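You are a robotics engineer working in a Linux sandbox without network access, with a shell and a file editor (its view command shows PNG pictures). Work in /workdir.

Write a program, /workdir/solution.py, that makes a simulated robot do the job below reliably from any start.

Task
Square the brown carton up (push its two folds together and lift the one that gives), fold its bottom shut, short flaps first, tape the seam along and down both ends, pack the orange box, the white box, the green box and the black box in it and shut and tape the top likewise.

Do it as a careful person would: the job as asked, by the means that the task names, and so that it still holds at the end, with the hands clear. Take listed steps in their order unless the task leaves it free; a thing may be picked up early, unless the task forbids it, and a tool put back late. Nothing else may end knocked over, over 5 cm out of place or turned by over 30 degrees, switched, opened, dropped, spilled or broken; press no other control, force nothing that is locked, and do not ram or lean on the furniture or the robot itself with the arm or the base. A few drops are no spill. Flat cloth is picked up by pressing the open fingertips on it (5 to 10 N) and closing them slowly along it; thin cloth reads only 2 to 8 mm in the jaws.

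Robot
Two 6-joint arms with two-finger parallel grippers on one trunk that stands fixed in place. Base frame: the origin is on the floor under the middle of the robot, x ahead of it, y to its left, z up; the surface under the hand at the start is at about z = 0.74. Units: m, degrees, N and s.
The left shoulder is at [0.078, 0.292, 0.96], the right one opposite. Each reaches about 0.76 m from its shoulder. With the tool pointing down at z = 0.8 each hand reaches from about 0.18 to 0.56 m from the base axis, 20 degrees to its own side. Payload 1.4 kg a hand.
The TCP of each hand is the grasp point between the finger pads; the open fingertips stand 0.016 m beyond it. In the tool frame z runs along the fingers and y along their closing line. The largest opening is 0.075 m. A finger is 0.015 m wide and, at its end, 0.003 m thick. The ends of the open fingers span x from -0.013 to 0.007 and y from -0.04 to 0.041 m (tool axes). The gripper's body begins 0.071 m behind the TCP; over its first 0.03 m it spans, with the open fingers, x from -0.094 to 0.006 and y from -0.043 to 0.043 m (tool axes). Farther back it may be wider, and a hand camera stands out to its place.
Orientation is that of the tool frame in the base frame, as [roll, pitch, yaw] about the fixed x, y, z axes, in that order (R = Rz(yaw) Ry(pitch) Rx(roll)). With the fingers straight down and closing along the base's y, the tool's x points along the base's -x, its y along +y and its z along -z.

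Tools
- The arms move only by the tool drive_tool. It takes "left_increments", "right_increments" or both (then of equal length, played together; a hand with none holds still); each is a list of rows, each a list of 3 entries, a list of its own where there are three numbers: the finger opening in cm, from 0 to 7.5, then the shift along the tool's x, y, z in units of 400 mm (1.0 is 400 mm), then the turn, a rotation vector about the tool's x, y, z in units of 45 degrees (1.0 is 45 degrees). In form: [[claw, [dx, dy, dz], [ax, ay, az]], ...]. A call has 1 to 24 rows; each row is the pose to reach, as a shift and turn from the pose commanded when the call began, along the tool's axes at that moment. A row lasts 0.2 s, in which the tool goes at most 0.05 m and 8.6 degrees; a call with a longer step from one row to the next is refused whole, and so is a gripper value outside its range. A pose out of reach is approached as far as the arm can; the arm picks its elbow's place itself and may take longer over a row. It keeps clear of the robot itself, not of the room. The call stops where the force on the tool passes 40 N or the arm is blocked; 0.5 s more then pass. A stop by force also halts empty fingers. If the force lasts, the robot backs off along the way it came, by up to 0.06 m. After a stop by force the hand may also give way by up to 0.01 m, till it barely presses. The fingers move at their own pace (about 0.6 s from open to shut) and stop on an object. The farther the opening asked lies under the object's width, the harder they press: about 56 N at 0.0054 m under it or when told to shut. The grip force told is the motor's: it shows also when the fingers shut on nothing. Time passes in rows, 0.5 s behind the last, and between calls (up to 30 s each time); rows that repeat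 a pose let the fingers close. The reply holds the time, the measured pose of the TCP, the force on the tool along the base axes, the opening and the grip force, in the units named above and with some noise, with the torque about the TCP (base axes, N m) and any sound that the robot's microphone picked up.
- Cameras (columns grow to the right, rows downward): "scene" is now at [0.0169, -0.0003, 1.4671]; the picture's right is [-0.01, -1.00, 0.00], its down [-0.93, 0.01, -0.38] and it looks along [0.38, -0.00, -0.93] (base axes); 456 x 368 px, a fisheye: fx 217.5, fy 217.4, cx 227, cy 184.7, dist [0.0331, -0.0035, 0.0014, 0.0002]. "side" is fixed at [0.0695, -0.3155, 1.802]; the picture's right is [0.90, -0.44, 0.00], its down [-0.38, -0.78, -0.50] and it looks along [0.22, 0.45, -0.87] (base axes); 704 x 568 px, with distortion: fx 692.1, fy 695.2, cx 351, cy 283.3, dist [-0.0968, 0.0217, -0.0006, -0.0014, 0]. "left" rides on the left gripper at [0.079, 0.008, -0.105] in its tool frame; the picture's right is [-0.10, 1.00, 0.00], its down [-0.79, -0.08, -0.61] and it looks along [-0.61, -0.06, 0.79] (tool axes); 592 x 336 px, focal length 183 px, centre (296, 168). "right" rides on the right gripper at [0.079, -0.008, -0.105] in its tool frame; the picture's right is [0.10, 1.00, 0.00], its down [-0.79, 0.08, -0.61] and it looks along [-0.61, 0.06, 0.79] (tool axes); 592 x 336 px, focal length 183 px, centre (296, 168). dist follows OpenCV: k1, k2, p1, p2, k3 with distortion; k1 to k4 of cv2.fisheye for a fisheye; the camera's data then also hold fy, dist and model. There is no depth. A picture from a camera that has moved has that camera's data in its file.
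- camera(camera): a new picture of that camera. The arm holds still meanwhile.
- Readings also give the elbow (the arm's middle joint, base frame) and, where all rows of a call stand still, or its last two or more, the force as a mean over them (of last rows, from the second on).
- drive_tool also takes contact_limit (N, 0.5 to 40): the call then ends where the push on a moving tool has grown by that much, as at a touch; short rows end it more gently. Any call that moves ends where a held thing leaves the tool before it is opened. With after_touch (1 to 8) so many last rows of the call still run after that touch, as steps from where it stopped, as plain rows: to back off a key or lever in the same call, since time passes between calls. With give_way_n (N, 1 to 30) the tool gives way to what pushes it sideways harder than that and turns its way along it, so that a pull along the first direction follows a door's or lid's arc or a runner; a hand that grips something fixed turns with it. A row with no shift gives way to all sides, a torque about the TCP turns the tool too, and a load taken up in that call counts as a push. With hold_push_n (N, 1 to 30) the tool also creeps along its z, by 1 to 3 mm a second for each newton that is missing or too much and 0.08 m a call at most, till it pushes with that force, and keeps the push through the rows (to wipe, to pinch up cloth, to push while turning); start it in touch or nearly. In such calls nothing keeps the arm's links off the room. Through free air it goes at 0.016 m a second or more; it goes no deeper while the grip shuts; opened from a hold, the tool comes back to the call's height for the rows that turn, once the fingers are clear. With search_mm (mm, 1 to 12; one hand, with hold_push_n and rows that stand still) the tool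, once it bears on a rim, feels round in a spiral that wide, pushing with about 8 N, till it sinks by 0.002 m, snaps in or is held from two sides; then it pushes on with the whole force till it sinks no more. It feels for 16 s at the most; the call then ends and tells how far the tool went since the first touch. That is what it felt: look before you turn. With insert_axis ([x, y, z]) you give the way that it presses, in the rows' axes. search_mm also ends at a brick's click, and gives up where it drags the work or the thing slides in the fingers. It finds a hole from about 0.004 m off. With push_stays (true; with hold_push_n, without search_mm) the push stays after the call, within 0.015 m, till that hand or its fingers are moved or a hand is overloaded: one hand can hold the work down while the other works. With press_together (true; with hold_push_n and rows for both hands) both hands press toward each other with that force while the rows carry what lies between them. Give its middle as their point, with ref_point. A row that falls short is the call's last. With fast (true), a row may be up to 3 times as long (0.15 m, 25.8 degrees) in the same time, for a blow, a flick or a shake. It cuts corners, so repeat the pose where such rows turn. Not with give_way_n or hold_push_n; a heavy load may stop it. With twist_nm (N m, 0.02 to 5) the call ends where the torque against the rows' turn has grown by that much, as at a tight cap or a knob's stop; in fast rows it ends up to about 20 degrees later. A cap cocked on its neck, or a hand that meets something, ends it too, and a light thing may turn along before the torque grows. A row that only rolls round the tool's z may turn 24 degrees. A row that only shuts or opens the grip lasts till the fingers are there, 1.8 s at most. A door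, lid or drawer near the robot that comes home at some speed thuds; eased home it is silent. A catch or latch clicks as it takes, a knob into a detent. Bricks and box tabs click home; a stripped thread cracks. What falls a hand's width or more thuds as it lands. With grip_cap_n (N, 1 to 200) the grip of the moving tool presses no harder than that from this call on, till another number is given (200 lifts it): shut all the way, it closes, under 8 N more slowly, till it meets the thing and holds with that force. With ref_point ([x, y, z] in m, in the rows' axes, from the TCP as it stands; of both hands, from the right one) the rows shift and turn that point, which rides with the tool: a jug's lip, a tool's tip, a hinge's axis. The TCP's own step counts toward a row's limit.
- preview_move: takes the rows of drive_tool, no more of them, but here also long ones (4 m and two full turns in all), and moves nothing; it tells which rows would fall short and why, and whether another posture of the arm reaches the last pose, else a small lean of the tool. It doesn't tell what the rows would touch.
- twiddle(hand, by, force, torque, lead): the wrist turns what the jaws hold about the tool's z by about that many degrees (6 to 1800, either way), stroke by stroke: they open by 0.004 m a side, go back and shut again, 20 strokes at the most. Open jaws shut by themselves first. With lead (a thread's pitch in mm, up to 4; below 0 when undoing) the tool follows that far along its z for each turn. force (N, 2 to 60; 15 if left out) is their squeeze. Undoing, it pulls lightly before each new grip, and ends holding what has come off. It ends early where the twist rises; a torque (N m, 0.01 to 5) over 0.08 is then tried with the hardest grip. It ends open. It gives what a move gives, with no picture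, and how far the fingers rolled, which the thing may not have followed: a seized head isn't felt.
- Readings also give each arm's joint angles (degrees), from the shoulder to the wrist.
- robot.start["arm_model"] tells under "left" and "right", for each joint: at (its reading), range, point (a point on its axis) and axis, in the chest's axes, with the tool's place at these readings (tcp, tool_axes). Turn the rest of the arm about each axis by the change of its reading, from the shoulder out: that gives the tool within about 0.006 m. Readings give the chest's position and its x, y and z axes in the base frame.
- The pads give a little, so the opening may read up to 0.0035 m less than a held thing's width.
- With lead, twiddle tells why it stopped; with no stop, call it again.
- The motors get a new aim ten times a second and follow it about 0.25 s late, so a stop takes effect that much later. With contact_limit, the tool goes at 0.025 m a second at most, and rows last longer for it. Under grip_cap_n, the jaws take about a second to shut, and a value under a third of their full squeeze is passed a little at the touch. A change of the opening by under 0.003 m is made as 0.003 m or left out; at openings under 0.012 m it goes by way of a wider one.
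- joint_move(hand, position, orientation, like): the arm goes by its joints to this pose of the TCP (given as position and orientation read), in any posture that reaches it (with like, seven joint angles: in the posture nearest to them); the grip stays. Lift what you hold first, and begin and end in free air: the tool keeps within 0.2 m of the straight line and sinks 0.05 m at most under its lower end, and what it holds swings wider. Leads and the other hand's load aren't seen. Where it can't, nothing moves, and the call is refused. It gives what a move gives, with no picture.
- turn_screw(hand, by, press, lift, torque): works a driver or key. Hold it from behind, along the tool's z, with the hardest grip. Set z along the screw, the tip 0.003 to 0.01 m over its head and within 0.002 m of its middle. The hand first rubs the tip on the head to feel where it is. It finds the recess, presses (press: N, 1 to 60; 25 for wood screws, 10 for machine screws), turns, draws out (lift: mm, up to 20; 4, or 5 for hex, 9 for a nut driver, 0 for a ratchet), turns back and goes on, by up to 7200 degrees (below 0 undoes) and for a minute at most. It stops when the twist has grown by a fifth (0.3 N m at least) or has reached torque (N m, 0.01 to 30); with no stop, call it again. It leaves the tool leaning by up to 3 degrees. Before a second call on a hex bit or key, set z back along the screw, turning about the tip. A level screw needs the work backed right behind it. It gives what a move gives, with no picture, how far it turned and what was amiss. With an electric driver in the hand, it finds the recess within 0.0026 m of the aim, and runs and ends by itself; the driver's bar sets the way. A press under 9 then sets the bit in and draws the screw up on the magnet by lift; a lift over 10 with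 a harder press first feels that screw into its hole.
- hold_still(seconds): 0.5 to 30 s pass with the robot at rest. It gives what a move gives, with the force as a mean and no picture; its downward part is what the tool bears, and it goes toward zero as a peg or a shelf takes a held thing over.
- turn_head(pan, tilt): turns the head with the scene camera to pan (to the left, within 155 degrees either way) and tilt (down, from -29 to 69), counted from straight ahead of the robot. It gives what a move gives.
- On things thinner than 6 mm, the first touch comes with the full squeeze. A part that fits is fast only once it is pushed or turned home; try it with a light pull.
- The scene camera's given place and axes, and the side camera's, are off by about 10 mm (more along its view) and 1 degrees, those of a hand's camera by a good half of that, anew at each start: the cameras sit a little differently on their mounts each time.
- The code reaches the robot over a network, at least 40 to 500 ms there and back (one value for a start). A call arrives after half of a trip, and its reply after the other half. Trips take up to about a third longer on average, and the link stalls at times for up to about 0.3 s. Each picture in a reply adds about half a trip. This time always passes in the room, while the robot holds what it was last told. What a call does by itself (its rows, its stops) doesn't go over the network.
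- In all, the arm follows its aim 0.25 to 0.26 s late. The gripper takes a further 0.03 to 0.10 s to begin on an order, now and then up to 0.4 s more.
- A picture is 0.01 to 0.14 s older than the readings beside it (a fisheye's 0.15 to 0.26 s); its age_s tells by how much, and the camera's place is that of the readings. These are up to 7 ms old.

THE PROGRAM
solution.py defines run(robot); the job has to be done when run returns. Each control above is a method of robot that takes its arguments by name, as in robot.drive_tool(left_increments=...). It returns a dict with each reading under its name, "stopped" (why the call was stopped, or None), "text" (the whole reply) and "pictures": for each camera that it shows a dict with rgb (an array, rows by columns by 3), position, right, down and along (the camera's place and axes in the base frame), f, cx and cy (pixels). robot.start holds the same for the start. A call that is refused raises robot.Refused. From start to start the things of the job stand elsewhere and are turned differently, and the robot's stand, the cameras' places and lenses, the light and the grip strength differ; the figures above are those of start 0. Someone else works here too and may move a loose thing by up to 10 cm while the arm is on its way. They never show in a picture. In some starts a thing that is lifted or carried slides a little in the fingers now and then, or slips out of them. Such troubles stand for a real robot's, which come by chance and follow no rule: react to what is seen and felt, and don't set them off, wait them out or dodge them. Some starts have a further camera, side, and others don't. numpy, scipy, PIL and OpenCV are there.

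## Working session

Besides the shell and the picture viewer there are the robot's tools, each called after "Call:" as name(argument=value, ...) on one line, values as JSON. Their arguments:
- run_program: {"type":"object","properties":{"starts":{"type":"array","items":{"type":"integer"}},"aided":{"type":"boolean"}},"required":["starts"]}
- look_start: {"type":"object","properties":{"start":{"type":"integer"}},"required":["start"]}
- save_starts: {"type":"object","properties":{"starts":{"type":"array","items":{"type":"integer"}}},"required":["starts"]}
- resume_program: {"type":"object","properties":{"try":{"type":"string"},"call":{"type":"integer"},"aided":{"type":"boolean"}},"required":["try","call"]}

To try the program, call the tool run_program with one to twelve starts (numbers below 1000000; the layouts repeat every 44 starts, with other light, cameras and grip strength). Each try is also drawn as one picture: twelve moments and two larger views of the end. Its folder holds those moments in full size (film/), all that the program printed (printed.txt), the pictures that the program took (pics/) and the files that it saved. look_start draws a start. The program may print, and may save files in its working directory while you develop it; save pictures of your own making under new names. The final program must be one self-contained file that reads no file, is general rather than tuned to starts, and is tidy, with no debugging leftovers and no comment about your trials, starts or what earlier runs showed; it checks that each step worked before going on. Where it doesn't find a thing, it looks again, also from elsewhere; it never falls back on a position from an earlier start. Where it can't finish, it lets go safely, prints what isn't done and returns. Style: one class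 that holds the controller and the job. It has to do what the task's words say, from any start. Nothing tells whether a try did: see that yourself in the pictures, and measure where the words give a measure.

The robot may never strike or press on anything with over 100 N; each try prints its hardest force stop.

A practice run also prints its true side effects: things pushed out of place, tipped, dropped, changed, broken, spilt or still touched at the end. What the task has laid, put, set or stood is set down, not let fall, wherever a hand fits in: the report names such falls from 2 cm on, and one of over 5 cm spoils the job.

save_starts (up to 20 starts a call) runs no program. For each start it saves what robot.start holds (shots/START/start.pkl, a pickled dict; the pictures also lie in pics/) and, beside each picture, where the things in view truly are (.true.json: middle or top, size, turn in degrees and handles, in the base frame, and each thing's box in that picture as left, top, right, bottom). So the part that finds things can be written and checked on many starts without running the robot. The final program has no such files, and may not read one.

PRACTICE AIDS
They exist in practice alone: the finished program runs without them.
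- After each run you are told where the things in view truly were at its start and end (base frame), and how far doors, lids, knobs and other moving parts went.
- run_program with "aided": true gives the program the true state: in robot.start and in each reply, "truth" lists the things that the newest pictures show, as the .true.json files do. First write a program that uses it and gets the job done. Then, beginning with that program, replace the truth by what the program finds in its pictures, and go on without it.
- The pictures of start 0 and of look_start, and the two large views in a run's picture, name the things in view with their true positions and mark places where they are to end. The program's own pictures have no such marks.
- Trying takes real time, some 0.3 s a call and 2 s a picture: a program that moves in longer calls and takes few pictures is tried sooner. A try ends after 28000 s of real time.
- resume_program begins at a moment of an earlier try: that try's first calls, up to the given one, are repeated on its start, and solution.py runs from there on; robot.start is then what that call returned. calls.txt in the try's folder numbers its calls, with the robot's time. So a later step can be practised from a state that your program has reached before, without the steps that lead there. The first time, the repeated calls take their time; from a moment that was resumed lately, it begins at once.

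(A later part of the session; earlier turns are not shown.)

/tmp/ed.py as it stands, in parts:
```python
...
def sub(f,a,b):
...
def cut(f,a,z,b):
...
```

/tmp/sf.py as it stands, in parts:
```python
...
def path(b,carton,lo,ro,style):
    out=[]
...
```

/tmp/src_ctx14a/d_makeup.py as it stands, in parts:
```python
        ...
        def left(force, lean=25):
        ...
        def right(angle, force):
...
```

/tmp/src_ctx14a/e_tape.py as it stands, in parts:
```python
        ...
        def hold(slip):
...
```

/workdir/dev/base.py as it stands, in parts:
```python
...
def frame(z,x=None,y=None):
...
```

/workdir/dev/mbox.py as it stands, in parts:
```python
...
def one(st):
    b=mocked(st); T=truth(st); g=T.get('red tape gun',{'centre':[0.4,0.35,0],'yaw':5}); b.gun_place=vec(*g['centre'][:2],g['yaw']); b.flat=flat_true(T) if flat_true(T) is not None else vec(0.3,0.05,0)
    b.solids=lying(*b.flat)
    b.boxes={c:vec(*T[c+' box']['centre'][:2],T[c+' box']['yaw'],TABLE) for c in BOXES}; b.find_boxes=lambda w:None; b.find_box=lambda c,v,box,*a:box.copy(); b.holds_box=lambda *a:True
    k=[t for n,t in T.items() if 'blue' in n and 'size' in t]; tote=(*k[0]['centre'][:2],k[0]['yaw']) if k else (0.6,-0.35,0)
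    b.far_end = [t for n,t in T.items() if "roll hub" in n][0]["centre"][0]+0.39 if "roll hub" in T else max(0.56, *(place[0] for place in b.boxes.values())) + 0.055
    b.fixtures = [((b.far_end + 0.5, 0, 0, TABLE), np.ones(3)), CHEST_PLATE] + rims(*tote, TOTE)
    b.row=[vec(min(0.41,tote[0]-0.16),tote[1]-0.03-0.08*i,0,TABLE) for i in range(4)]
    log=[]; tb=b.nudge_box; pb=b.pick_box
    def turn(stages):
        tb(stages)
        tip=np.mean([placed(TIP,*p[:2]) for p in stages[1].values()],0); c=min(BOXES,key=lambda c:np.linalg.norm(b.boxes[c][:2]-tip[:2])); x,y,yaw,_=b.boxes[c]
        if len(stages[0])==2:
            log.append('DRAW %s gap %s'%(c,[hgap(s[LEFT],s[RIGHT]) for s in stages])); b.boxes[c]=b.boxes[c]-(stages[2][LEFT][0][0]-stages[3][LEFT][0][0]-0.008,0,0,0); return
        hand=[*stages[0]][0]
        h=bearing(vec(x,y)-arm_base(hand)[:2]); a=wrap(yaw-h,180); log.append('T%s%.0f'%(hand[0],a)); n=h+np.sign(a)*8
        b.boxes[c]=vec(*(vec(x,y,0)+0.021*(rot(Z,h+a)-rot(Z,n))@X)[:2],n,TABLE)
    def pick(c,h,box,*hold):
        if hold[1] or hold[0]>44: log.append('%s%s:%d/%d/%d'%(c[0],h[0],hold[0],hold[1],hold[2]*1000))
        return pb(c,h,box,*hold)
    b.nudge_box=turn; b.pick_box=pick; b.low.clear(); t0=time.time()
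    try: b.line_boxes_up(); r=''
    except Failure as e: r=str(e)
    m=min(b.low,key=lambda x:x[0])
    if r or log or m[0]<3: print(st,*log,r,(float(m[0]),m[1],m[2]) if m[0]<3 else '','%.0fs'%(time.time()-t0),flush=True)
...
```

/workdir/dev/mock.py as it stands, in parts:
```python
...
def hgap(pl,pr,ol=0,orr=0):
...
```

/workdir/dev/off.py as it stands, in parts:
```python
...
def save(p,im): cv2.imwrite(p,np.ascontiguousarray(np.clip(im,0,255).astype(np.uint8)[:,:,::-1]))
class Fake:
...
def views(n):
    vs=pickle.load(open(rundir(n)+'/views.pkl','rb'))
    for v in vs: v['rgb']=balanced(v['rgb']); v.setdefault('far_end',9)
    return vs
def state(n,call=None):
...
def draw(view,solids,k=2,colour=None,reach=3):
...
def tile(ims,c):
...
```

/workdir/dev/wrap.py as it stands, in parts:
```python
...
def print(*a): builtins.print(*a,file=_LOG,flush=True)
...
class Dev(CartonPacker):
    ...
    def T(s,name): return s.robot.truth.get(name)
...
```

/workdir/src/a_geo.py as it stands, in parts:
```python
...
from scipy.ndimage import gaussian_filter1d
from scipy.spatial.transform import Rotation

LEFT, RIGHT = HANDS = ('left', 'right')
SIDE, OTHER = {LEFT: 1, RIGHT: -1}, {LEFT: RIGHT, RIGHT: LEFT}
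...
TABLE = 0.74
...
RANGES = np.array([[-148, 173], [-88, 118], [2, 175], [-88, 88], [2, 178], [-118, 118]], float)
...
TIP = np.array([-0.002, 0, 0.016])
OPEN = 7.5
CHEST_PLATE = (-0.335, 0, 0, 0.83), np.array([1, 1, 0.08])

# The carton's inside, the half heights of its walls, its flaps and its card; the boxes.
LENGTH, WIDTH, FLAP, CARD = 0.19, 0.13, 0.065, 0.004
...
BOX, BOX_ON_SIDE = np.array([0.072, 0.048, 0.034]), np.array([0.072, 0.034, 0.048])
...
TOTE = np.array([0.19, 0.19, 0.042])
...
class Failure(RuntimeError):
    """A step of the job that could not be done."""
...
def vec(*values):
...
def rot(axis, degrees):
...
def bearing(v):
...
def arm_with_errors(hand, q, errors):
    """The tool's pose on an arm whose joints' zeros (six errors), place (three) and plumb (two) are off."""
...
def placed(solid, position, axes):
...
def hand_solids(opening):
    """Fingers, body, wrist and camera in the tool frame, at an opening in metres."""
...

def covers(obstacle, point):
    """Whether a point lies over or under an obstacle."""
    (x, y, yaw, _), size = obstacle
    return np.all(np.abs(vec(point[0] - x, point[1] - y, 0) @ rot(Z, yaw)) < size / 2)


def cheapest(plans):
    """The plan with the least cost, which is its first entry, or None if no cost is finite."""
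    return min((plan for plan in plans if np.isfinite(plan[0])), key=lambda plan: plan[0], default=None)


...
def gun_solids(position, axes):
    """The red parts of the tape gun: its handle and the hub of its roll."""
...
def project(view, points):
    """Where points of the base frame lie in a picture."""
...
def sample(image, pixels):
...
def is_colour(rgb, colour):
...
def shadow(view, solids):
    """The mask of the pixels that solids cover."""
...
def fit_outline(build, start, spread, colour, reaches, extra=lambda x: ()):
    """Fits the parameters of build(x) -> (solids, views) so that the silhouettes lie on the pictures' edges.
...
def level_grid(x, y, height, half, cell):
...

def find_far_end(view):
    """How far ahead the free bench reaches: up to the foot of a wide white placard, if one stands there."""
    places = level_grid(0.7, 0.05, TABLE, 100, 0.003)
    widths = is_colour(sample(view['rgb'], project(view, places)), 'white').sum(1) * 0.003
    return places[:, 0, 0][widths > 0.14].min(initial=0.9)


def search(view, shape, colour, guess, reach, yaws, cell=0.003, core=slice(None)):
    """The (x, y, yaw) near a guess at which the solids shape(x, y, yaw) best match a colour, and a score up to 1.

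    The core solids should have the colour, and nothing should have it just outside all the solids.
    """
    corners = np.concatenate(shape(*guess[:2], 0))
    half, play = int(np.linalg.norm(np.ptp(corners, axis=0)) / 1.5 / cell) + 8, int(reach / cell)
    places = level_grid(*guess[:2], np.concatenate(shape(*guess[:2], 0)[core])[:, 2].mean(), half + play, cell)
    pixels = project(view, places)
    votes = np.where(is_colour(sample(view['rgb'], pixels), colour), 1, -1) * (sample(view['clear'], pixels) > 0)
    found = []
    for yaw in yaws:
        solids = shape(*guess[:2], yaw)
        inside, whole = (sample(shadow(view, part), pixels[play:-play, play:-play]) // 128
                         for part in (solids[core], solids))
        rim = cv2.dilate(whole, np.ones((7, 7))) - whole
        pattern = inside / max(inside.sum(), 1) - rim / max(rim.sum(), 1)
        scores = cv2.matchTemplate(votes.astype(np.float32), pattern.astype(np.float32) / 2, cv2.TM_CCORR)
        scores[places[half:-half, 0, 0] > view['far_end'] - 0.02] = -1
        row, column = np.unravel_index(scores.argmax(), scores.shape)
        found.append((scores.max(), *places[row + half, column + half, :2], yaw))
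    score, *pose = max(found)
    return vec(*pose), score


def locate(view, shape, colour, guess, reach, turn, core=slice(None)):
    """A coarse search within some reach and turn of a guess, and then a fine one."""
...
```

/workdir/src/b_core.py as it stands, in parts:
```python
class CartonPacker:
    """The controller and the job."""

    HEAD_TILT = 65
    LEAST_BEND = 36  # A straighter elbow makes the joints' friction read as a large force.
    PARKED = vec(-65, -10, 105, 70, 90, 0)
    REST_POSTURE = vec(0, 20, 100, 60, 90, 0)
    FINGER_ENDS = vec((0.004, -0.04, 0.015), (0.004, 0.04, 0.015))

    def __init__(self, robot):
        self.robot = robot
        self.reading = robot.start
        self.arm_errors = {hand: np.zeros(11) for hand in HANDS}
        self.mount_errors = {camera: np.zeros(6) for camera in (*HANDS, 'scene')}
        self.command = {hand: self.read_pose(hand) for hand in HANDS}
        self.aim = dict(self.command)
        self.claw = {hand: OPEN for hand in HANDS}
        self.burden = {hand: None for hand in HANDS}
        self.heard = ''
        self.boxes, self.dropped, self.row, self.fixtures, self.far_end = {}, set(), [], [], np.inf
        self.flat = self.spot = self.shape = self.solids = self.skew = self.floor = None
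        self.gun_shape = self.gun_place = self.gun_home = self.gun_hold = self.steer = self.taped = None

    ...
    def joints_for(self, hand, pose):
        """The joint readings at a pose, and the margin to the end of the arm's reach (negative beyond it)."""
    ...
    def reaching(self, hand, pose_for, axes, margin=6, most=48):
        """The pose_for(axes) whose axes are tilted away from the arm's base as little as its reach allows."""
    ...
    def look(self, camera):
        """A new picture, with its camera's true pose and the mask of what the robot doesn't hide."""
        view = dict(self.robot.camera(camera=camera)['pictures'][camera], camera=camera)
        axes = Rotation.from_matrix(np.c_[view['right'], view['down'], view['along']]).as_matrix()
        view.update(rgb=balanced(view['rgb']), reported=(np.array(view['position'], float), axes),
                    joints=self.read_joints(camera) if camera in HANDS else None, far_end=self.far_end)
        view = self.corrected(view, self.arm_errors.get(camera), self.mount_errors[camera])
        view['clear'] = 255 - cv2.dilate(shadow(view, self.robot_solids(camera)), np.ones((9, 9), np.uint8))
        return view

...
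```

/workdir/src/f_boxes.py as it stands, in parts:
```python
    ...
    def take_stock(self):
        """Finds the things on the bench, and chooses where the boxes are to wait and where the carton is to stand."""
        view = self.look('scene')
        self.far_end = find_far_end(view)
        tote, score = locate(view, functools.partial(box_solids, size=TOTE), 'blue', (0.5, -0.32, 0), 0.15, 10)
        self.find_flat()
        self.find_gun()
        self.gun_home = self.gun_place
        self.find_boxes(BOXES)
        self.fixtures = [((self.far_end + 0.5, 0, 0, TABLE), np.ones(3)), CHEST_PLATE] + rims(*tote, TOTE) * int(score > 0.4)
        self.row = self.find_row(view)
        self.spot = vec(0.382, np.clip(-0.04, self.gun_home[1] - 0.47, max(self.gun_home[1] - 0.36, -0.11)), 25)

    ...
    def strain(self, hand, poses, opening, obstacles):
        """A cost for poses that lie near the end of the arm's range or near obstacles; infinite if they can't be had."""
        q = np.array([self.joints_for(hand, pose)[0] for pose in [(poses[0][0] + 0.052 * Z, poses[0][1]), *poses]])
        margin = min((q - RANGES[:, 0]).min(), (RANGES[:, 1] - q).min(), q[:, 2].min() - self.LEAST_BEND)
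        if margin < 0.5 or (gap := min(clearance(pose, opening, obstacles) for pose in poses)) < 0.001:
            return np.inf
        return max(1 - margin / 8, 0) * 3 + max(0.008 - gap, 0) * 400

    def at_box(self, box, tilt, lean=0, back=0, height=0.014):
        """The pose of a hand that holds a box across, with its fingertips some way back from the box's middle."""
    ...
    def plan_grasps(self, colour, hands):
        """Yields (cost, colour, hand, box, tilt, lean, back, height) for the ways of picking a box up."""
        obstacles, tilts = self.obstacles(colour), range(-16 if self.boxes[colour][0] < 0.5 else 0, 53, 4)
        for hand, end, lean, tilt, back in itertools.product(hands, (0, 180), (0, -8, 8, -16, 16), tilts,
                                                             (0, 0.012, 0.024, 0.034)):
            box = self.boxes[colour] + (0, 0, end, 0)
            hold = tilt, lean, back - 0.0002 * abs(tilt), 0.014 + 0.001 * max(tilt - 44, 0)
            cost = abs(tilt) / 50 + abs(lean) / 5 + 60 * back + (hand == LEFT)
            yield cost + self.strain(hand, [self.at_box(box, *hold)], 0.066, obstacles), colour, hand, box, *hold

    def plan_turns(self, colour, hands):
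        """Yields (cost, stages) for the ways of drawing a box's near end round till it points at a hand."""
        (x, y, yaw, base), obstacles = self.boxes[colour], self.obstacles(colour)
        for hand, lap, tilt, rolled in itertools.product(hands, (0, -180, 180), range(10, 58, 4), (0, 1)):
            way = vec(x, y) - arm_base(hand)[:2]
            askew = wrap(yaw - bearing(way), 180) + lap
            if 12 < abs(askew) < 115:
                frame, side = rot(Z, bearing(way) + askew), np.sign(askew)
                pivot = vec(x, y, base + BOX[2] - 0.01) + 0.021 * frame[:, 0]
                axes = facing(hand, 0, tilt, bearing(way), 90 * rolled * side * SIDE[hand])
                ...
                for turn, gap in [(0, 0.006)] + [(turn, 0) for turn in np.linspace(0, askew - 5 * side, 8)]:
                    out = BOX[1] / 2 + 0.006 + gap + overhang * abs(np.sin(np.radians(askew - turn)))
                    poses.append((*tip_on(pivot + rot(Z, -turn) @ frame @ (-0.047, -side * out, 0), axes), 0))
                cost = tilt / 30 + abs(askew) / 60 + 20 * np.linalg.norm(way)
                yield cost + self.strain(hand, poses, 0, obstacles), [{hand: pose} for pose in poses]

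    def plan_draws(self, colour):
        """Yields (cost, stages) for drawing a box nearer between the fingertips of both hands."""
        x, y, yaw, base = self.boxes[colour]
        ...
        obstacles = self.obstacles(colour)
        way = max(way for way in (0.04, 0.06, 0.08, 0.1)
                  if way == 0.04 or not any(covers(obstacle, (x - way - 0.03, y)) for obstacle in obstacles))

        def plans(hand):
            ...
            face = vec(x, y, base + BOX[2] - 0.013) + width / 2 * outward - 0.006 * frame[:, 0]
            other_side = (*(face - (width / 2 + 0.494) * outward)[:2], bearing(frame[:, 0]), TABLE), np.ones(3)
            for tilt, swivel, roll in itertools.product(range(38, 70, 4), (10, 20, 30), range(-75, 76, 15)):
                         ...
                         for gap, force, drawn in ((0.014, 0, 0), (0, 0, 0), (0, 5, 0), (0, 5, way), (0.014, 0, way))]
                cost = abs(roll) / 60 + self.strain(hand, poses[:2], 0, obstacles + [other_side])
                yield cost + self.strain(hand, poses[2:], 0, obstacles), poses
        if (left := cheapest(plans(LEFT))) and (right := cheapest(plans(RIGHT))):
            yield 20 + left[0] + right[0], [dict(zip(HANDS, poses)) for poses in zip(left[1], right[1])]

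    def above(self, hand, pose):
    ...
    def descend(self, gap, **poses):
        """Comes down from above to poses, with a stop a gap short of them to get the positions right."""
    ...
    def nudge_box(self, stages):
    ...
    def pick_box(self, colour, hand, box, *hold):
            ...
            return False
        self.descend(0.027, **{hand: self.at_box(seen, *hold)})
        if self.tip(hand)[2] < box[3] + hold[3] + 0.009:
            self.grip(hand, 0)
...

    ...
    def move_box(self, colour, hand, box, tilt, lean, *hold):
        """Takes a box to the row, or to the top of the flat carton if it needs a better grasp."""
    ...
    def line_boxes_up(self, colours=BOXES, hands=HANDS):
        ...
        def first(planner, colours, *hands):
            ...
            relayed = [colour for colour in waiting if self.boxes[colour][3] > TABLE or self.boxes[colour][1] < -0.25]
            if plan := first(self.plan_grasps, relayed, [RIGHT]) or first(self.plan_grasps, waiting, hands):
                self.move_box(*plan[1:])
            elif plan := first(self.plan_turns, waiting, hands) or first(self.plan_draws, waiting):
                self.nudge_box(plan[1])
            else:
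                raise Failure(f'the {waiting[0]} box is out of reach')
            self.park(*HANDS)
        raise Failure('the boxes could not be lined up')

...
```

View /tmp/a.png

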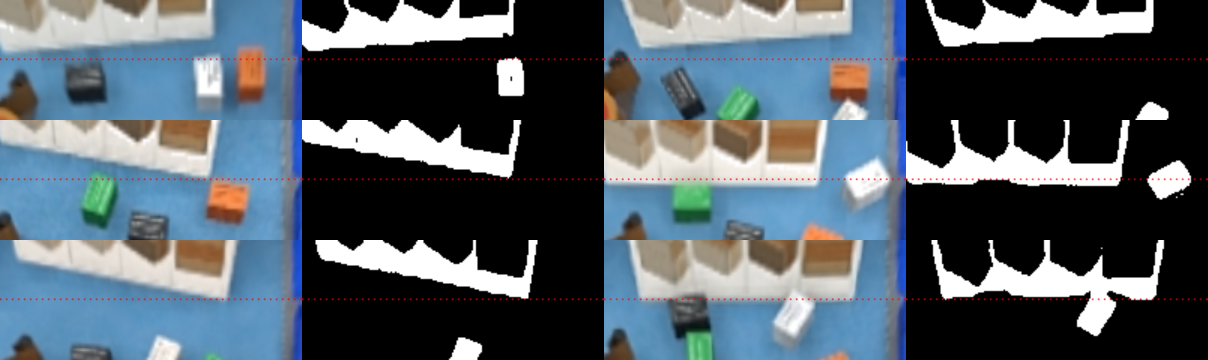

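```bash
cd /workdir && python3 - <<'P'
exec(open('/workdir/dev/ed.py').read())
F='f_boxes.py'; A='a_geo.py'; B='b_core.py'
cut(A,'def find_far_end(view):','def search(view','''def find_placard(view):
    """The obstacle that begins at the foot of the wide white card of instructions, if one stands on the bench."""
    places = level_grid(0.75, 0.05, TABLE, 120, 0.003)
    white = is_colour(sample(view['rgb'], project(view, places)), 'white')
    _, labels, extents, _ = cv2.connectedComponentsWithStats(white.astype(np.uint8))
    widths = extents[1:, cv2.CC_STAT_WIDTH]
    if widths.max(initial=0) < 60:
        return FAR_AWAY
    card = labels == 1 + widths.argmax()
    foot = places[card.argmax(0), np.arange(len(card))][card.any(0)]
    x, y, _ = foot[foot[:, 0] < np.median(foot[:, 0]) + 0.045].T
    slope, offset = siegelslopes(x, y)
    axes = rot(Z, -np.degrees(np.arctan(slope)))
    middle = vec(offset + slope * y.mean(), y.mean(), 0) + 0.2 * axes[:, 0]
    return (*middle[:2], bearing(axes[:, 0]), TABLE), vec(0.4, np.ptp(y), 0.4)


''')
sub(A,"from scipy.spatial.transform import Rotation\n","from scipy.spatial.transform import Rotation\nfrom scipy.stats import siegelslopes\n")
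sub(A,"""np.array([1, 1, 0.08])
""","""np.array([1, 1, 0.08])
FAR_AWAY = (2, 0, 0, TABLE), np.ones(3)
""")
sub(A,"scores[places[half:-half, 0, 0] > view['far_end'] - 0.02] = -1","scores[covers(view['placard'], places[half:-half, half:-half], 0.02)] = -1")
cut(A,'def covers(obstacle','def cheapest','''def covers(obstacle, points, margin=0):
    """Whether points lie over or under an obstacle, or within a margin of that."""
    (x, y, yaw, _), size = obstacle
    return np.all(np.abs((points[..., :2] - (x, y)) @ rot(Z, yaw)[:2, :2]) < size[:2] / 2 + margin, axis=-1)


''')
sub(B,"far_end=self.far_end)","placard=self.placard)")
sub(B,"self.fixtures, self.far_end = {}, set(), [], [], np.inf","self.fixtures, self.placard = {}, set(), [], [], FAR_AWAY")
sub(B,"LEAST_BEND = 36","LEAST_BEND = 32")
sub(F,"self.far_end = find_far_end(view)","self.placard = find_placard(view)")
sub(F,"[((self.far_end + 0.5, 0, 0, TABLE), np.ones(3)), CHEST_PLATE]","[self.placard, CHEST_PLATE]")
sub(F,"covers(obstacle, (x - way - 0.03, y))","covers(obstacle, vec(x - way - 0.03, y))")
sub(F,"other_side = (*(face - (width / 2 + 0.494) * outward)[:2], bearing(frame[:, 0]), TABLE), np.ones(3)","other_side = (x, y - 0.486 * SIDE[hand], 0, TABLE), np.ones(3)")
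sub(F,'''        margin = min((q - RANGES[:, 0]).min(), (RANGES[:, 1] - q).min(), q[:, 2].min() - self.LEAST_BEND)
        if margin < 0.5 or (gap''','''        margin, bend = min((q - RANGES[:, 0]).min(), (RANGES[:, 1] - q).min()), q[:, 2].min() - self.LEAST_BEND
        if margin < 0.5 or bend < 0 or (gap''')
sub(F,"return max(1 - margin / 8, 0) * 3 + max","return max(1 - margin / 8, 0) * 3 + max(1 - bend / 12, 0) ** 2 * 25 + max")
sub(F,'''            if plan := first(self.plan_grasps, relayed, [RIGHT]) or first(self.plan_grasps, waiting, hands):
                self.move_box(*plan[1:])
            elif plan := first(self.plan_turns, waiting, hands) or first(self.plan_draws, waiting):
                self.nudge_box(plan[1])
            else:
                raise Failure(f'the {waiting[0]} box is out of reach')
''','''            plans = [first(self.plan_grasps, relayed, [RIGHT]) or first(self.plan_grasps, waiting, hands)]
            if not plans[0] or plans[0][0] > 10:
                plans += [first(self.plan_turns, waiting, hands), first(self.plan_draws, waiting)]
            if not any(plans):
                raise Failure(f'the {waiting[0]} box is out of reach')
            cheapest(filter(None, plans))[1]()
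''')
sub(F,'''        """Yields (cost, colour, hand, box, tilt, lean, back, height) for the ways of picking a box up."""''','''        """Yields (cost, action) for the ways of picking a box up and moving it."""''')
sub(F,'''            yield cost + self.strain(hand, [self.at_box(box, *hold)], 0.066, obstacles), colour, hand, box, *hold
''','''            yield (cost + self.strain(hand, [self.at_box(box, *hold)], 0.066, obstacles),
                   functools.partial(self.move_box, colour, hand, box, *hold))
''')
sub(F,'"""Yields (cost, stages) for the ways of drawing','"""Yields (cost, action) for the ways of drawing')
sub(F,'"""Yields (cost, stages) for drawing','"""Yields (cost, action) for drawing')
sub(F,'''                cost = tilt / 30 + abs(askew) / 60 + 20 * np.linalg.norm(way)
                yield cost + self.strain(hand, poses, 0, obstacles), [{hand: pose} for pose in poses]
''','''                cost = tilt / 30 + abs(askew) / 60 + 20 * np.linalg.norm(way) - 3
                yield (cost + self.strain(hand, poses, 0, obstacles),
                       functools.partial(self.nudge_box, [{hand: pose} for pose in poses]))
''')
sub(F,'''            yield 20 + left[0] + right[0], [dict(zip(HANDS, poses)) for poses in zip(left[1], right[1])]
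''','''            yield (14 + left[0] + right[0],
                   functools.partial(self.nudge_box, [dict(zip(HANDS, poses)) for poses in zip(left[1], right[1])]))
''')
sub(F,'''                cost = abs(roll) / 60 + self.strain(hand, poses[:2], 0, obstacles + [other_side])
                yield cost + self.strain(hand, poses[2:], 0, obstacles), poses
''','''                yield abs(roll) / 60 + max(self.strain(hand, poses[:2], 0, obstacles + [other_side]),
                                           self.strain(hand, poses[2:], 0, obstacles)), poses
''')
sub(F,"range(10, 58, 4), (0, 1))","range(10, 62, 4), (0, 1))")
sub(F,'''        self.descend(0.027, **{hand: self.at_box(seen, *hold)})
''','''        position, axes = self.at_box(seen, *hold)
        self.descend(0.027, **{hand: self.reaching(hand, functools.partial(tip_at, position + axes @ TIP), axes, 3, 4)})
''')
P
sed -i "s/v.setdefault('far_end',9)/v.setdefault('placard',FAR_AWAY)/" dev/off.py
cat > /tmp/c4.py <<'P'
import sys; sys.path.insert(0,'/workdir/dev')
from off import *
import glob
out=[]
for d in sorted(glob.glob('/workdir/runs/080_start*')+glob.glob('/workdir/runs/074_start*')):
    n=(int(d.split('/')[-1][:3]),int(d.split('start')[-1])); vs=views(n); v=[v for v in vs if 'find_boxes' in v['why']][0]
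    (x,y,yaw,_),s=find_placard(v); out.append('%d:%.3f,%.2f,%.0f,%.2f'%(n[1],x-0.2*np.cos(np.radians(yaw)),y,yaw,s[1]))
print(*out)
P
python3 /tmp/c4.py; sed -n 1,14p dev/off.py; grep -n "def mocked" -A14 dev/mock.py
```

```text
0:0.671,0.12,-11,0.43 1:0.690,0.13,1,0.44 11:0.715,-0.00,-11,0.44 2:0.722,0.17,9,0.45 25:0.698,0.02,-4,0.44 27:0.789,0.11,0,0.44 3:0.812,0.21,4,0.43 34:0.796,0.23,-6,0.33 37:0.721,0.04,-1,0.43 4:0.651,0.15,-4,0.44 19:0.786,0.02,-2,0.44 20:0.732,0.07,0,0.44 22:0.806,0.06,-2,0.44 29:0.823,0.03,-13,0.43 3:0.813,0.21,4,0.43 36:0.721,0.20,4,0.44 38:0.732,0.13,0,0.44 41:0.726,0.13,0,0.43 8:0.797,0.05,3,0.44 9:0.770,0.06,-10,0.43
# offline: exec the sources
import glob,pickle,sys,json
sys.path.insert(0,'/workdir/dev')
exec(''.join(open(f).read() for f in sorted(glob.glob('/workdir/src/[a-y]_*.py'))))
np.set_printoptions(precision=4,suppress=True,linewidth=220)
from tr import truth,flat_true
def save(p,im): cv2.imwrite(p,np.ascontiguousarray(np.clip(im,0,255).astype(np.uint8)[:,:,::-1]))
class Fake:
    def __init__(s,st): s.start=pickle.load(open(f'/workdir/shots/{st}/start.pkl','rb'))
    def camera(s,camera): return s.start
def rundir(n): return glob.glob('/workdir/runs/'+('%03d_start%d'%n if isinstance(n,tuple) else f'{int(n):03d}_*'))[0]
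def views(n):
    vs=pickle.load(open(rundir(n)+'/views.pkl','rb'))
    for v in vs: v['rgb']=balanced(v['rgb']); v.setdefault('placard',FAR_AWAY)
2:def mocked(st=26):
3-    b=CartonPacker(Fake(st)); b.low=[]
4-    def play(rows,**k):
5-        for h in rows:
6-            m=min(min(*(q-RANGES[:,0]),*(RANGES[:,1]-q),inverse(h,*forward(h,q))[1]) for q,c in rows[h]); b.low.append((round(m,1),h,rows[h][-1][0].round()))
7-            p,R=forward(h,rows[h][-1][0]); b.command[h]=(p,R)
8-            b.reading=dict(b.reading); b.reading[h+'_position']=p; b.reading[h+'_orientation']=Rotation.from_matrix(R).as_euler('xyz',degrees=True)
9-    b.play=play; b.show=b.gun_show=b.look=b.wait=lambda *a:None; b.park(*HANDS)
10-    def rep(t): print(t,[min((x for x in b.low if x[1]==h),key=lambda x:x[0],default=None) for h in HANDS]); b.low.clear()
11-    b.rep=rep; return b
12-from scipy.spatial import ConvexHull
13-def sdist(P,S):
14-    e=ConvexHull(S).equations; return (P@e[:,:3].T+e[:,3]).max(1).min()
15-def hgap(pl,pr,ol=0,orr=0):
16-    a=min(sdist(placed(hand_points(ol),*pl[:2]),placed(s,*pr[:2])) for s in hand_solids(orr))
```

```bash
cd /workdir && python3 - <<'P'
s=open('dev/mbox.py').read().split('\n')
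s=[l for l in s if not l.startswith('    b.far_end')]
s='\n'.join(s).replace("b.fixtures = [((b.far_end + 0.5, 0, 0, TABLE), np.ones(3)), CHEST_PLATE]","b.fixtures = [find_placard(CartonPacker(Fake(st)).look('scene')), CHEST_PLATE]")
s=s.replace("if hold[1] or hold[0]>44: log.append('%s%s:%d/%d/%d'%(c[0],h[0],hold[0],hold[1],hold[2]*1000))","q=b.joints_for(h,b.at_box(box,*hold))[0][2]\n        if q<44: log.append('%s%s:%d/%d/%d q%d'%(c[0],h[0],hold[0],hold[1],hold[2]*1000,q))")
s=s.replace("log.append('T%s%.0f'%(hand[0],a))","log.append('T%s%.0f q%d'%(hand[0],a,min(b.joints_for(hand,s[hand])[0][2] for s in stages)))")
s=s.replace("log.append('DRAW %s gap %s'%(c,[hgap(s[LEFT],s[RIGHT]) for s in stages]))","log.append('DRAW %s gap %s q%d'%(c[0],min(hgap(s[LEFT],s[RIGHT]) for s in stages),min(b.joints_for(h,s[h])[0][2] for s in stages for h in HANDS)))")
open('dev/mbox.py','w').write(s)
P
timeout 570 python3 dev/mbox.py
```

```text
5 Tl-71 q53   11s
3 Tl-80 q48 Tr-20 q51 DRAW w gap 15 q45   30s
6 Tl-66 q45   15s
8 DRAW b gap 24 q42   12s
14 Tl86 q38   8s
15 Tl-55 q54   13s
18 Tl-80 q52   10s
19 Tr-51 q45 Tl-66 q36   14s
20 Tl-88 q51   12s
22 DRAW w gap 23 q41   10s
28 Tr-84 q33  (0.8, 'right', array([-41.,  73.,  20.,  87.,  90., -41.])) 8s
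27 Tl-84 q47   11s
29 Tl15 q46 the black box is out of reach  19s
37 the white box is out of reach  9s
39 Tl-69 q48   9s
```

```bash
cd /workdir && python3 - <<'P'
exec(open('/workdir/dev/ed.py').read())
F='f_boxes.py'
sub(F,"for hand, lap, tilt, rolled in itertools.product(hands, (0, -180, 180), range(10, 62, 4), (0, 1)):","for hand, lap, tilt, rolled, play in itertools.product(hands, (0, -180, 180), range(10, 62, 4), (0, 1), (1, 0.3)):")
sub(F,"out = BOX[1] / 2 + 0.006 + gap + overhang * abs(np.sin(np.radians(askew - turn)))","out = BOX[1] / 2 + 0.006 + play * (gap + overhang * abs(np.sin(np.radians(askew - turn))))")
sub(F,"20 * np.linalg.norm(way) - 3","20 * np.linalg.norm(way) + 5 - 8 * play")
s=open('dev/mbox.py').read()
a=s.index("    k=[t for n,t"); b=s.index("\n",a)
s=s[:a]+"    tote,sc=locate(CartonPacker(Fake(st)).look('scene'),functools.partial(box_solids,size=TOTE),'blue',(0.5,-0.32,0),0.15,10)\n    if 'roll hub' in T: tote=(T['roll hub']['centre'][0]+0.26,T['roll hub']['centre'][1]-0.827,0)\n    elif sc<0.5: print(st,'tote?',tote,sc)"+s[b:]
s=s.replace("m=min(b.low,key=lambda x:x[0])","m=min(b.low,key=lambda x:x[0]); m2=min(b.low,key=lambda x:x[2][2]); r+=' minq3 %d'%m2[2][2] if m2[2][2]<34 else ''")
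open('dev/mbox.py','w').write(s)
P
timeout 570 python3 dev/mbox.py 29 37 28 19 14 3
```

```text
37 Tl-69 q50  minq3 14 (-2.1, 'right', array([-45.,  77.,  14.,  89.,  90., -45.])) 9s
28 tote? [ 0.469  -0.3025  8.    ] 0.16190739
28 Tr-84 q39   8s
29 Tl15 q46 Tl-85 q46   20s
14 Tl86 q44   9s
19 Tr-51 q45 Tl-66 q45  minq3 31  16s
3 Tl-80 q48 Tr-20 q51 Tl42 q45 Tr-42 q39 Tl42 q44 Tr-42 q39 Tl42 q44 Tr-42 q39 Tl42 q44 Tr-42 q39 Tl42 q44 Tr-42 q39 Tl42 q44 Tr-42 q39 Tl42 q44 Tr-42 q39 Tl42 q44 Tr-42 q39 the boxes could not be lined up  120s
```

```bash
cd /workdir && python3 - <<'P'
exec(open('/workdir/dev/ed.py').read())
F='f_boxes.py'
sub(F,"if 12 < abs(askew) < 115:","if 12 < abs(askew) < 115 and np.linalg.norm(way) + 0.021 * np.cos(np.radians(askew)) < 0.716:")
s=open('dev/mbox.py').read()
s=s.replace("vec(min(0.41,tote[0]-0.16),tote[1]-0.03-0.08*i,0,TABLE)","vec(min(0.41,tote[0]-0.16),max(tote[1],-0.32)-0.03-0.08*i,0,TABLE)")
open('dev/mbox.py','w').write(s)
P
timeout 570 python3 dev/mbox.py 3 19 37 8 22 29; grep -n -E 'tape |cover|gun |gunfit|cut|MARK (held|down)' runs/080_start36/log.txt | cut -c1-700 | head -40
```

```text
19 Tr-51 q45 Tl-66 q45   16s
3 Tl-80 q48 DRAW w gap 14 q37   23s
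37 Tl-69 q50   10s
8 DRAW b gap 24 q42   14s
22 tote? [ 0.398 -0.328  0.   ] 0.16719313
22 DRAW w gap 23 q41   12s
29 gl:48/0/24 q40 Tl-85 q46   20s
38:   gunfit [0.501 0.445 0.73 ] [81 80]
40:   gunfit [  0.435   0.371 -86.544] [90 84]
46:   gunfit [   0.409    0.378 -103.64 ] [90 83]
47:   gun left [ 1. -2. -3.] [ 0. -0.  2.]
48:   gunfit [-0.009 -0.001 -0.59 ] [9 5]
49:   gun left [-8. -3. -4.] [-8. -0.  1.]
50:== MARK held call 284 t=577
52:   tape -115,-1,4/-4,-3 -110,-2,5/-7,-3* -108,-8,16/-4,-7 -105,-4,28/-5,-6* -104,-3,37/-5,-7 -100,-4,51/-5,-4* -84,-3,54/-1,-4 -80,5,53/-1,0* -78,5,53/-2,-1 -70,3,53/-2,1 -59,0,52/-2,1* -48,1,52/-2,-1* -37,2,52/-1,3 -16,2,53/-2,1* 6,1,53/-3,2* 30,-1,55/-3,1* 58,-5,55/-4,1 83,-6,56/-4,1 99,0,46/-4,-4 104,-1,46/-4,-5 115,-2,33/-4,-4 100,4,33/5,-4 97,4,35/1,-4 96,3,29/4,-2*! 96,1,21/5,-3* 96,1,13/5,-3
53:== MARK down call 320 t=634
54:   cut 2 snap
56:   cover 0.78
57:   cover 1.00
58:   cover 1.00
59:#343 FAILED tape1 | the tape does not cover the seam and both ends | inspect_tape<tape_seam
66:   gunfit [   0.406    0.377 -102.739] [90 83]
67:   gun left [-5. -2.  0.] [-6. -1.  2.]
68:   gunfit [-0.005 -0.001  0.829] [9 5]
69:   gun left [-10.  -2.  -1.] [-10.  -1.   2.]
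70:== MARK held call 376 t=732
72:   tape -115,-2,2/-3,-5 -110,-3,4/-5,-3* -106,-7,18/-5,-7 -104,-5,29/-4,-6 -103,-2,38/-5,-6* -101,-3,49/-5,-5 -82,-1,52/0,-6* -81,8,50/-1,-1* -79,4,50/-1,1 -71,2,50/-2,2 -60,1,50/-3,1* -48,1,50/-2,2* -34,1,50/-2,2* -11,-1,50/-2,1* 10,-1,51/-3,0* 36,-2,51/-2,-1* 60,-4,52/-3,-1* 93,-4,46/-2,-4* 99,-1,44/-4,-5 104,-1,45/-4,-4 114,-3,28/-4,-3 100,2,30/4,-3 97,3,30/4,-5* 96,3,27/5,-2 96,2,20/4,-2* 95,1,13/5,-3
73:== MARK down call 413 t=789
74:   cut 2 snap
76:   cover 1.00
77:   cover 1.00
78:   cover 1.00
82:   cover 1.00
88:   cover 0.00
130:   gunfit [   0.403    0.37  -101.819] [92 85]
131:   gun left [-4. -2. -1.] [-6. -0.  2.]
132:   gunfit [-0.003 -0.001  2.789] [14  9]
133:   gun left [-8. -3. -6.] [-9. -0.  2.]
134:== MARK held call 649 t=1248
136:   tape -112,-1,4/-4,-4 -110,-2,6/-3,-6* -109,-5,19/-5,-7 -109,-3,29/-5,-7 -101,-8,45/-5,-5* -72,-5,55/1,-5 -78,1,54/1,-4 -87,10,50/-1,0* -81,6,50/-1,1* -73,3,49/-1,2 -61,2,50/-2,0* -52,0,50/-2,2 -41,-1,50/-2,2* -16,-2,50/-1,-1 7,-1,51/-1,1 34,-2,51/-2,0 56,-4,52/-2,-1! 86,-4,52/-3,-1 90,-2,53/-4,-2 99,-1,49/-2,-3 104,1,48/-4,-4 109,0,48/-3,-3 114,0,48/-3,-4 119,0,47/-3,-4 125,0,47/-3,-3 131,0,48/-3,-4 135,0,47/-4,-4 140,0,47/-3,-3 147,0,46/-3,-4 152,-1,47/-4,-4 157,0,46/-4,-3
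140:   gunfit [   0.398    0.366 -100.792] [90 83]
146:   gunfit [   0.408    0.378 -104.005] [90 83]
147:   gun left [-6. -1.  1.] [-8.  1.  2.]
148:   gunfit [-0.002 -0.001  1.924] [13  5]
149:   gun left [-6. -2.  0.] [-8.  1.  2.]
150:== MARK held call 750 t=1407
152:   tape -113,0,4/-2,-5 -109,-2,5/-7,-5* -109,-8,19/-6,-7 -108,-5,30/-5,-7* -107,-4,41/-5,-5* -70,-5,53/0,-6 -78,1,53/1,-6 -86,9,51/0,0* -83,4,51/-1,0* -71,2,51/-1,1 -59,1,51/-2,1* -48,1,51/-2,0* -36,0,51/-2,1 -14,0,52/-2,1* 9,-1,52/-2,0* 35,-2,53/-2,0* 58,-4,53/-2,1* 83,-4,53/-3,0* 87,-3,54/-3,-1 99,-1,50/-3,-4 103,-1,48/-2,-3 109,0,48/-3,-3 114,0,50/-2,-5 119,-1,49/-3,-4 125,0,49/-4,-4 130,0,49/-4,-4 135,0,48/-3,-5 140,0,48/-3,-3 146,0,48/-4,-4 151,1,48/-5,-4 157,-1,48/-4,-5
```

```bash
cd /workdir && for s in 29 20 41 9 3; do grep -A2 -E '^   gun left' runs/080_start$s/log.txt | grep -E 'gun' | cut -c1-60 | paste - - - | sed "s/^/$s/"; done; cat > /tmp/c5.py <<'P'
import sys; sys.path.insert(0,'/workdir/dev')
from off import *
ims=[]
for n in ((80,36),(80,41)):
    vs=[v for v in views(n) if 'check_hold' in v['why']][:2]
    for v in vs:
        s=state(n,v['n']); s=s['vars'] if 'vars' in s else s
        p,R=arm_with_errors(LEFT,v['joints'],s['arm_errors'][LEFT]); g,G=s['gun_hold']; gun=R@G.T
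        ims.append(draw(v,gun_solids(p-gun@g,gun),1))
save('/tmp/a.png',tile(ims,2))
P
python3 /tmp/c5.py
```

```text
29   gun left [-0. -1. -1.] [-1. -2. -2.]	   gunfit [-0.002  0.    -0.732] [7 7]	   gun left [-2. -1.  0.] [-3. -2. -2.]
29   gun left [-2. -1. -2.] [-2. -0. -3.]	   gunfit [-0.001  0.    -0.209] [11 10]	   gun left [-3. -1. -2.] [-3. -0. -3.]
20   gun left [-1.  1.  2.] [-2.  2.  1.]	   gunfit [0.002 0.    0.071] [8 7]	   gun left [1. 1. 2.] [0. 2. 1.]
41   gun left [-1.  5.  2.] [-2.  5.  0.]	   gunfit [ 0.011  0.001 -0.061] [11  3]	   gun left [-1.  5.  2.] [-2.  5.  0.]
41   gun left [-0.  7.  2.] [-1.  6.  1.]	   gunfit [-0.004  0.    -1.176] [12  0]	   gun left [-0.  7.  2.] [-1.  6.  1.]
9   gun left [-0. -1.  0.] [-1.  1.  2.]	   gunfit [-0.001  0.    -0.313] [9 1]	   gun left [-1. -1.  0.] [-2.  0.  1.]
9   gun left [-1. -3. -0.] [-2. -1.  1.]	   gunfit [0. 0. 0.] [14  0]	   gun left [-1. -3. -0.] [-2. -1.  1.]
3   gun left [1. 3. 2.] [1. 2. 2.]	   gunfit [-0.005 -0.    -0.329] [5 4]	   gun left [-4.  2.  2.] [-4.  2.  2.]Traceback (most recent call last):
  File "/tmp/c5.py", line 7, in <module>
    s=state(n,v['n']); s=s['vars'] if 'vars' in s else s
                                      ^^^^^^^^^^^
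TypeError: argument of type 'CartonPacker' is not iterable
```

View /tmp/a.png

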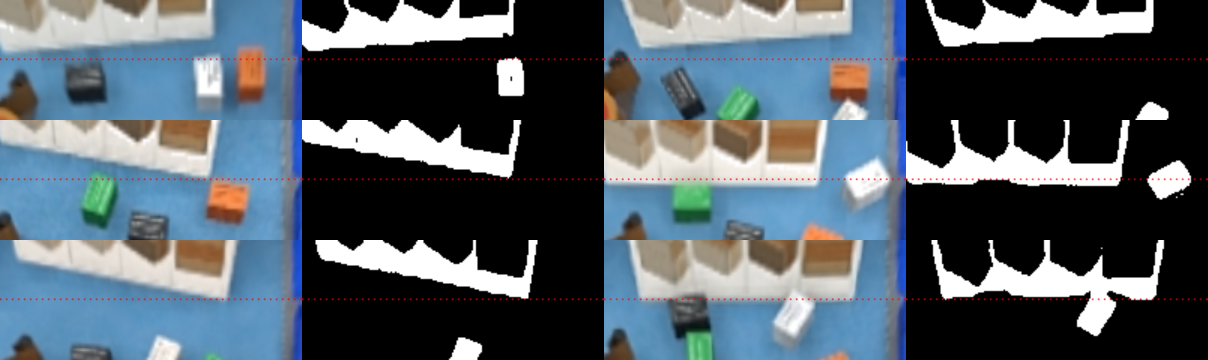

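```bash
cd /workdir && sed -i "s/; s=s\['vars'\] if 'vars' in s else s/; s=vars(s)/" /tmp/c5.py && python3 /tmp/c5.py && echo ok
```

```text
ok
```

View /tmp/a.png

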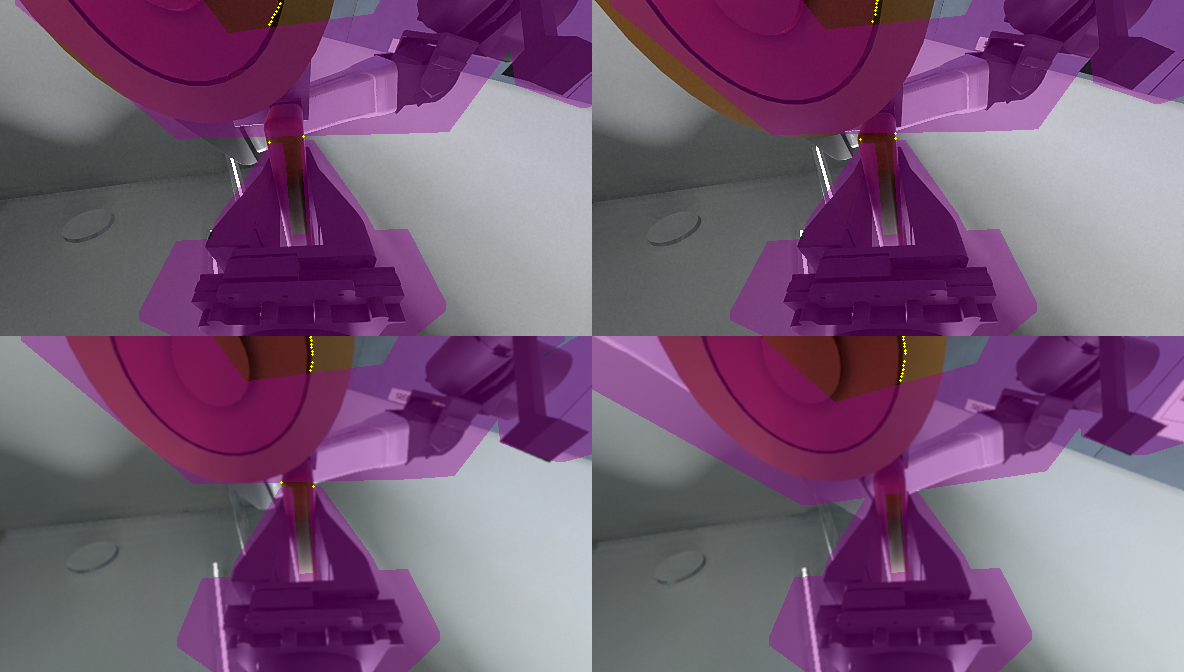

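```bash
cd /workdir && cat > /tmp/c5.py <<'P'
import sys; sys.path.insert(0,'/workdir/dev')
from off import *
ims=[]
for st in (36,41,29,20,9,3):
    n=(80,st)
    for v in [v for v in views(n) if 'check_hold' in v['why']]:
        b=state(n,v['n']); p,R=arm_with_errors(LEFT,v['joints'],b.arm_errors[LEFT]); g,G=b.TAPING_HOLD
        v['clear']=255-cv2.dilate(shadow(v,[placed(s,p,R) for s in hand_solids(0.022)[:3]]),np.ones((9,9),np.uint8))
        def hold(slip): return g+(slip[0],0,slip[1]),rot(Y,slip[2])@G
        def build(slip):
            gun=R@hold(slip)[1].T; return gun_solids(p-gun@hold(slip)[0],gun),[v]
        slip,[(a,m)]=fit_outline(build,np.zeros(3),(0.006,0.003,4),'red',(24,12,6,3))
        t=v['truth']['red tape gun']; E=[]
        for s in (np.zeros(3),slip):
            gun=R@hold(s)[1].T; c=p-gun@hold(s)[0]; e0=(vec(*t['centre'])-c)@gun; e1=(vec(*t['handles'][0])-c)@gun+(0.093,0.017,0); E.append(((e0+(e0-e1)*0.1415/0.093)*1000).round())
        print(st,(slip*(1000,1000,1)).round(1),a,m,'roller err before',E[0],'after',E[1])
        if len(ims)<6 and (st!=36 or len(ims)<2): ims.append(draw(v,build(slip)[0],1)[:200,100:450])
save('/tmp/a.png',tile(ims,3))
P
python3 /tmp/c5.py
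```

```text
36 [-4.7 -7.4 -1.8] 89 52 roller err before [  1.  -6. -13.] after [ -3.  -6. -14.]
36 [ 0.3 -7.2  0.6] 95 53 roller err before [-4. -4. -3.] after [ -3.  -4. -12.]
36 [ 0.5 -5.3  0.5] 96 49 roller err before [-2. -6. -6.] after [ -2.  -6. -14.]
36 [ 2.  -7.   0.3] 98 51 roller err before [-4. -6. -2.] after [ -2.  -6. -10.]
36 [-0.3 -5.1  1.2] 96 41 roller err before [-4. -5. -6.] after [ -5.  -5. -16.]
41 [ 1.6 -4.1 -1.1] 99 58 roller err before [1. 5. 5.] after [2. 5. 5.]
41 [ 0.8 -4.8 -1.1] 96 56 roller err before [1. 7. 5.] after [2. 7. 4.]
29 [-2.5 -1.3  0.2] 91 68 roller err before [ 3. -1.  1.] after [ 0. -1. -2.]
29 [-0.1 -2.  -0.6] 89 66 roller err before [-1. -2. -1.] after [-1. -2. -1.]
20 [ 1.2 -0.7  0.1] 97 78 roller err before [-0. -2.  4.] after [ 1. -2.  3.]
9 [-0.2 -2.8 -0.8] 97 58 roller err before [ 0. -2. -2.] after [-0. -2. -2.]
9 [ 0.6 -1.7  0.3] 98 47 roller err before [ 1. -5. -2.] after [ 2. -5. -5.]
3 [-2.2 -4.7 -0.2] 91 57 roller err before [1. 2. 1.] after [-1.  2. -4.]
```

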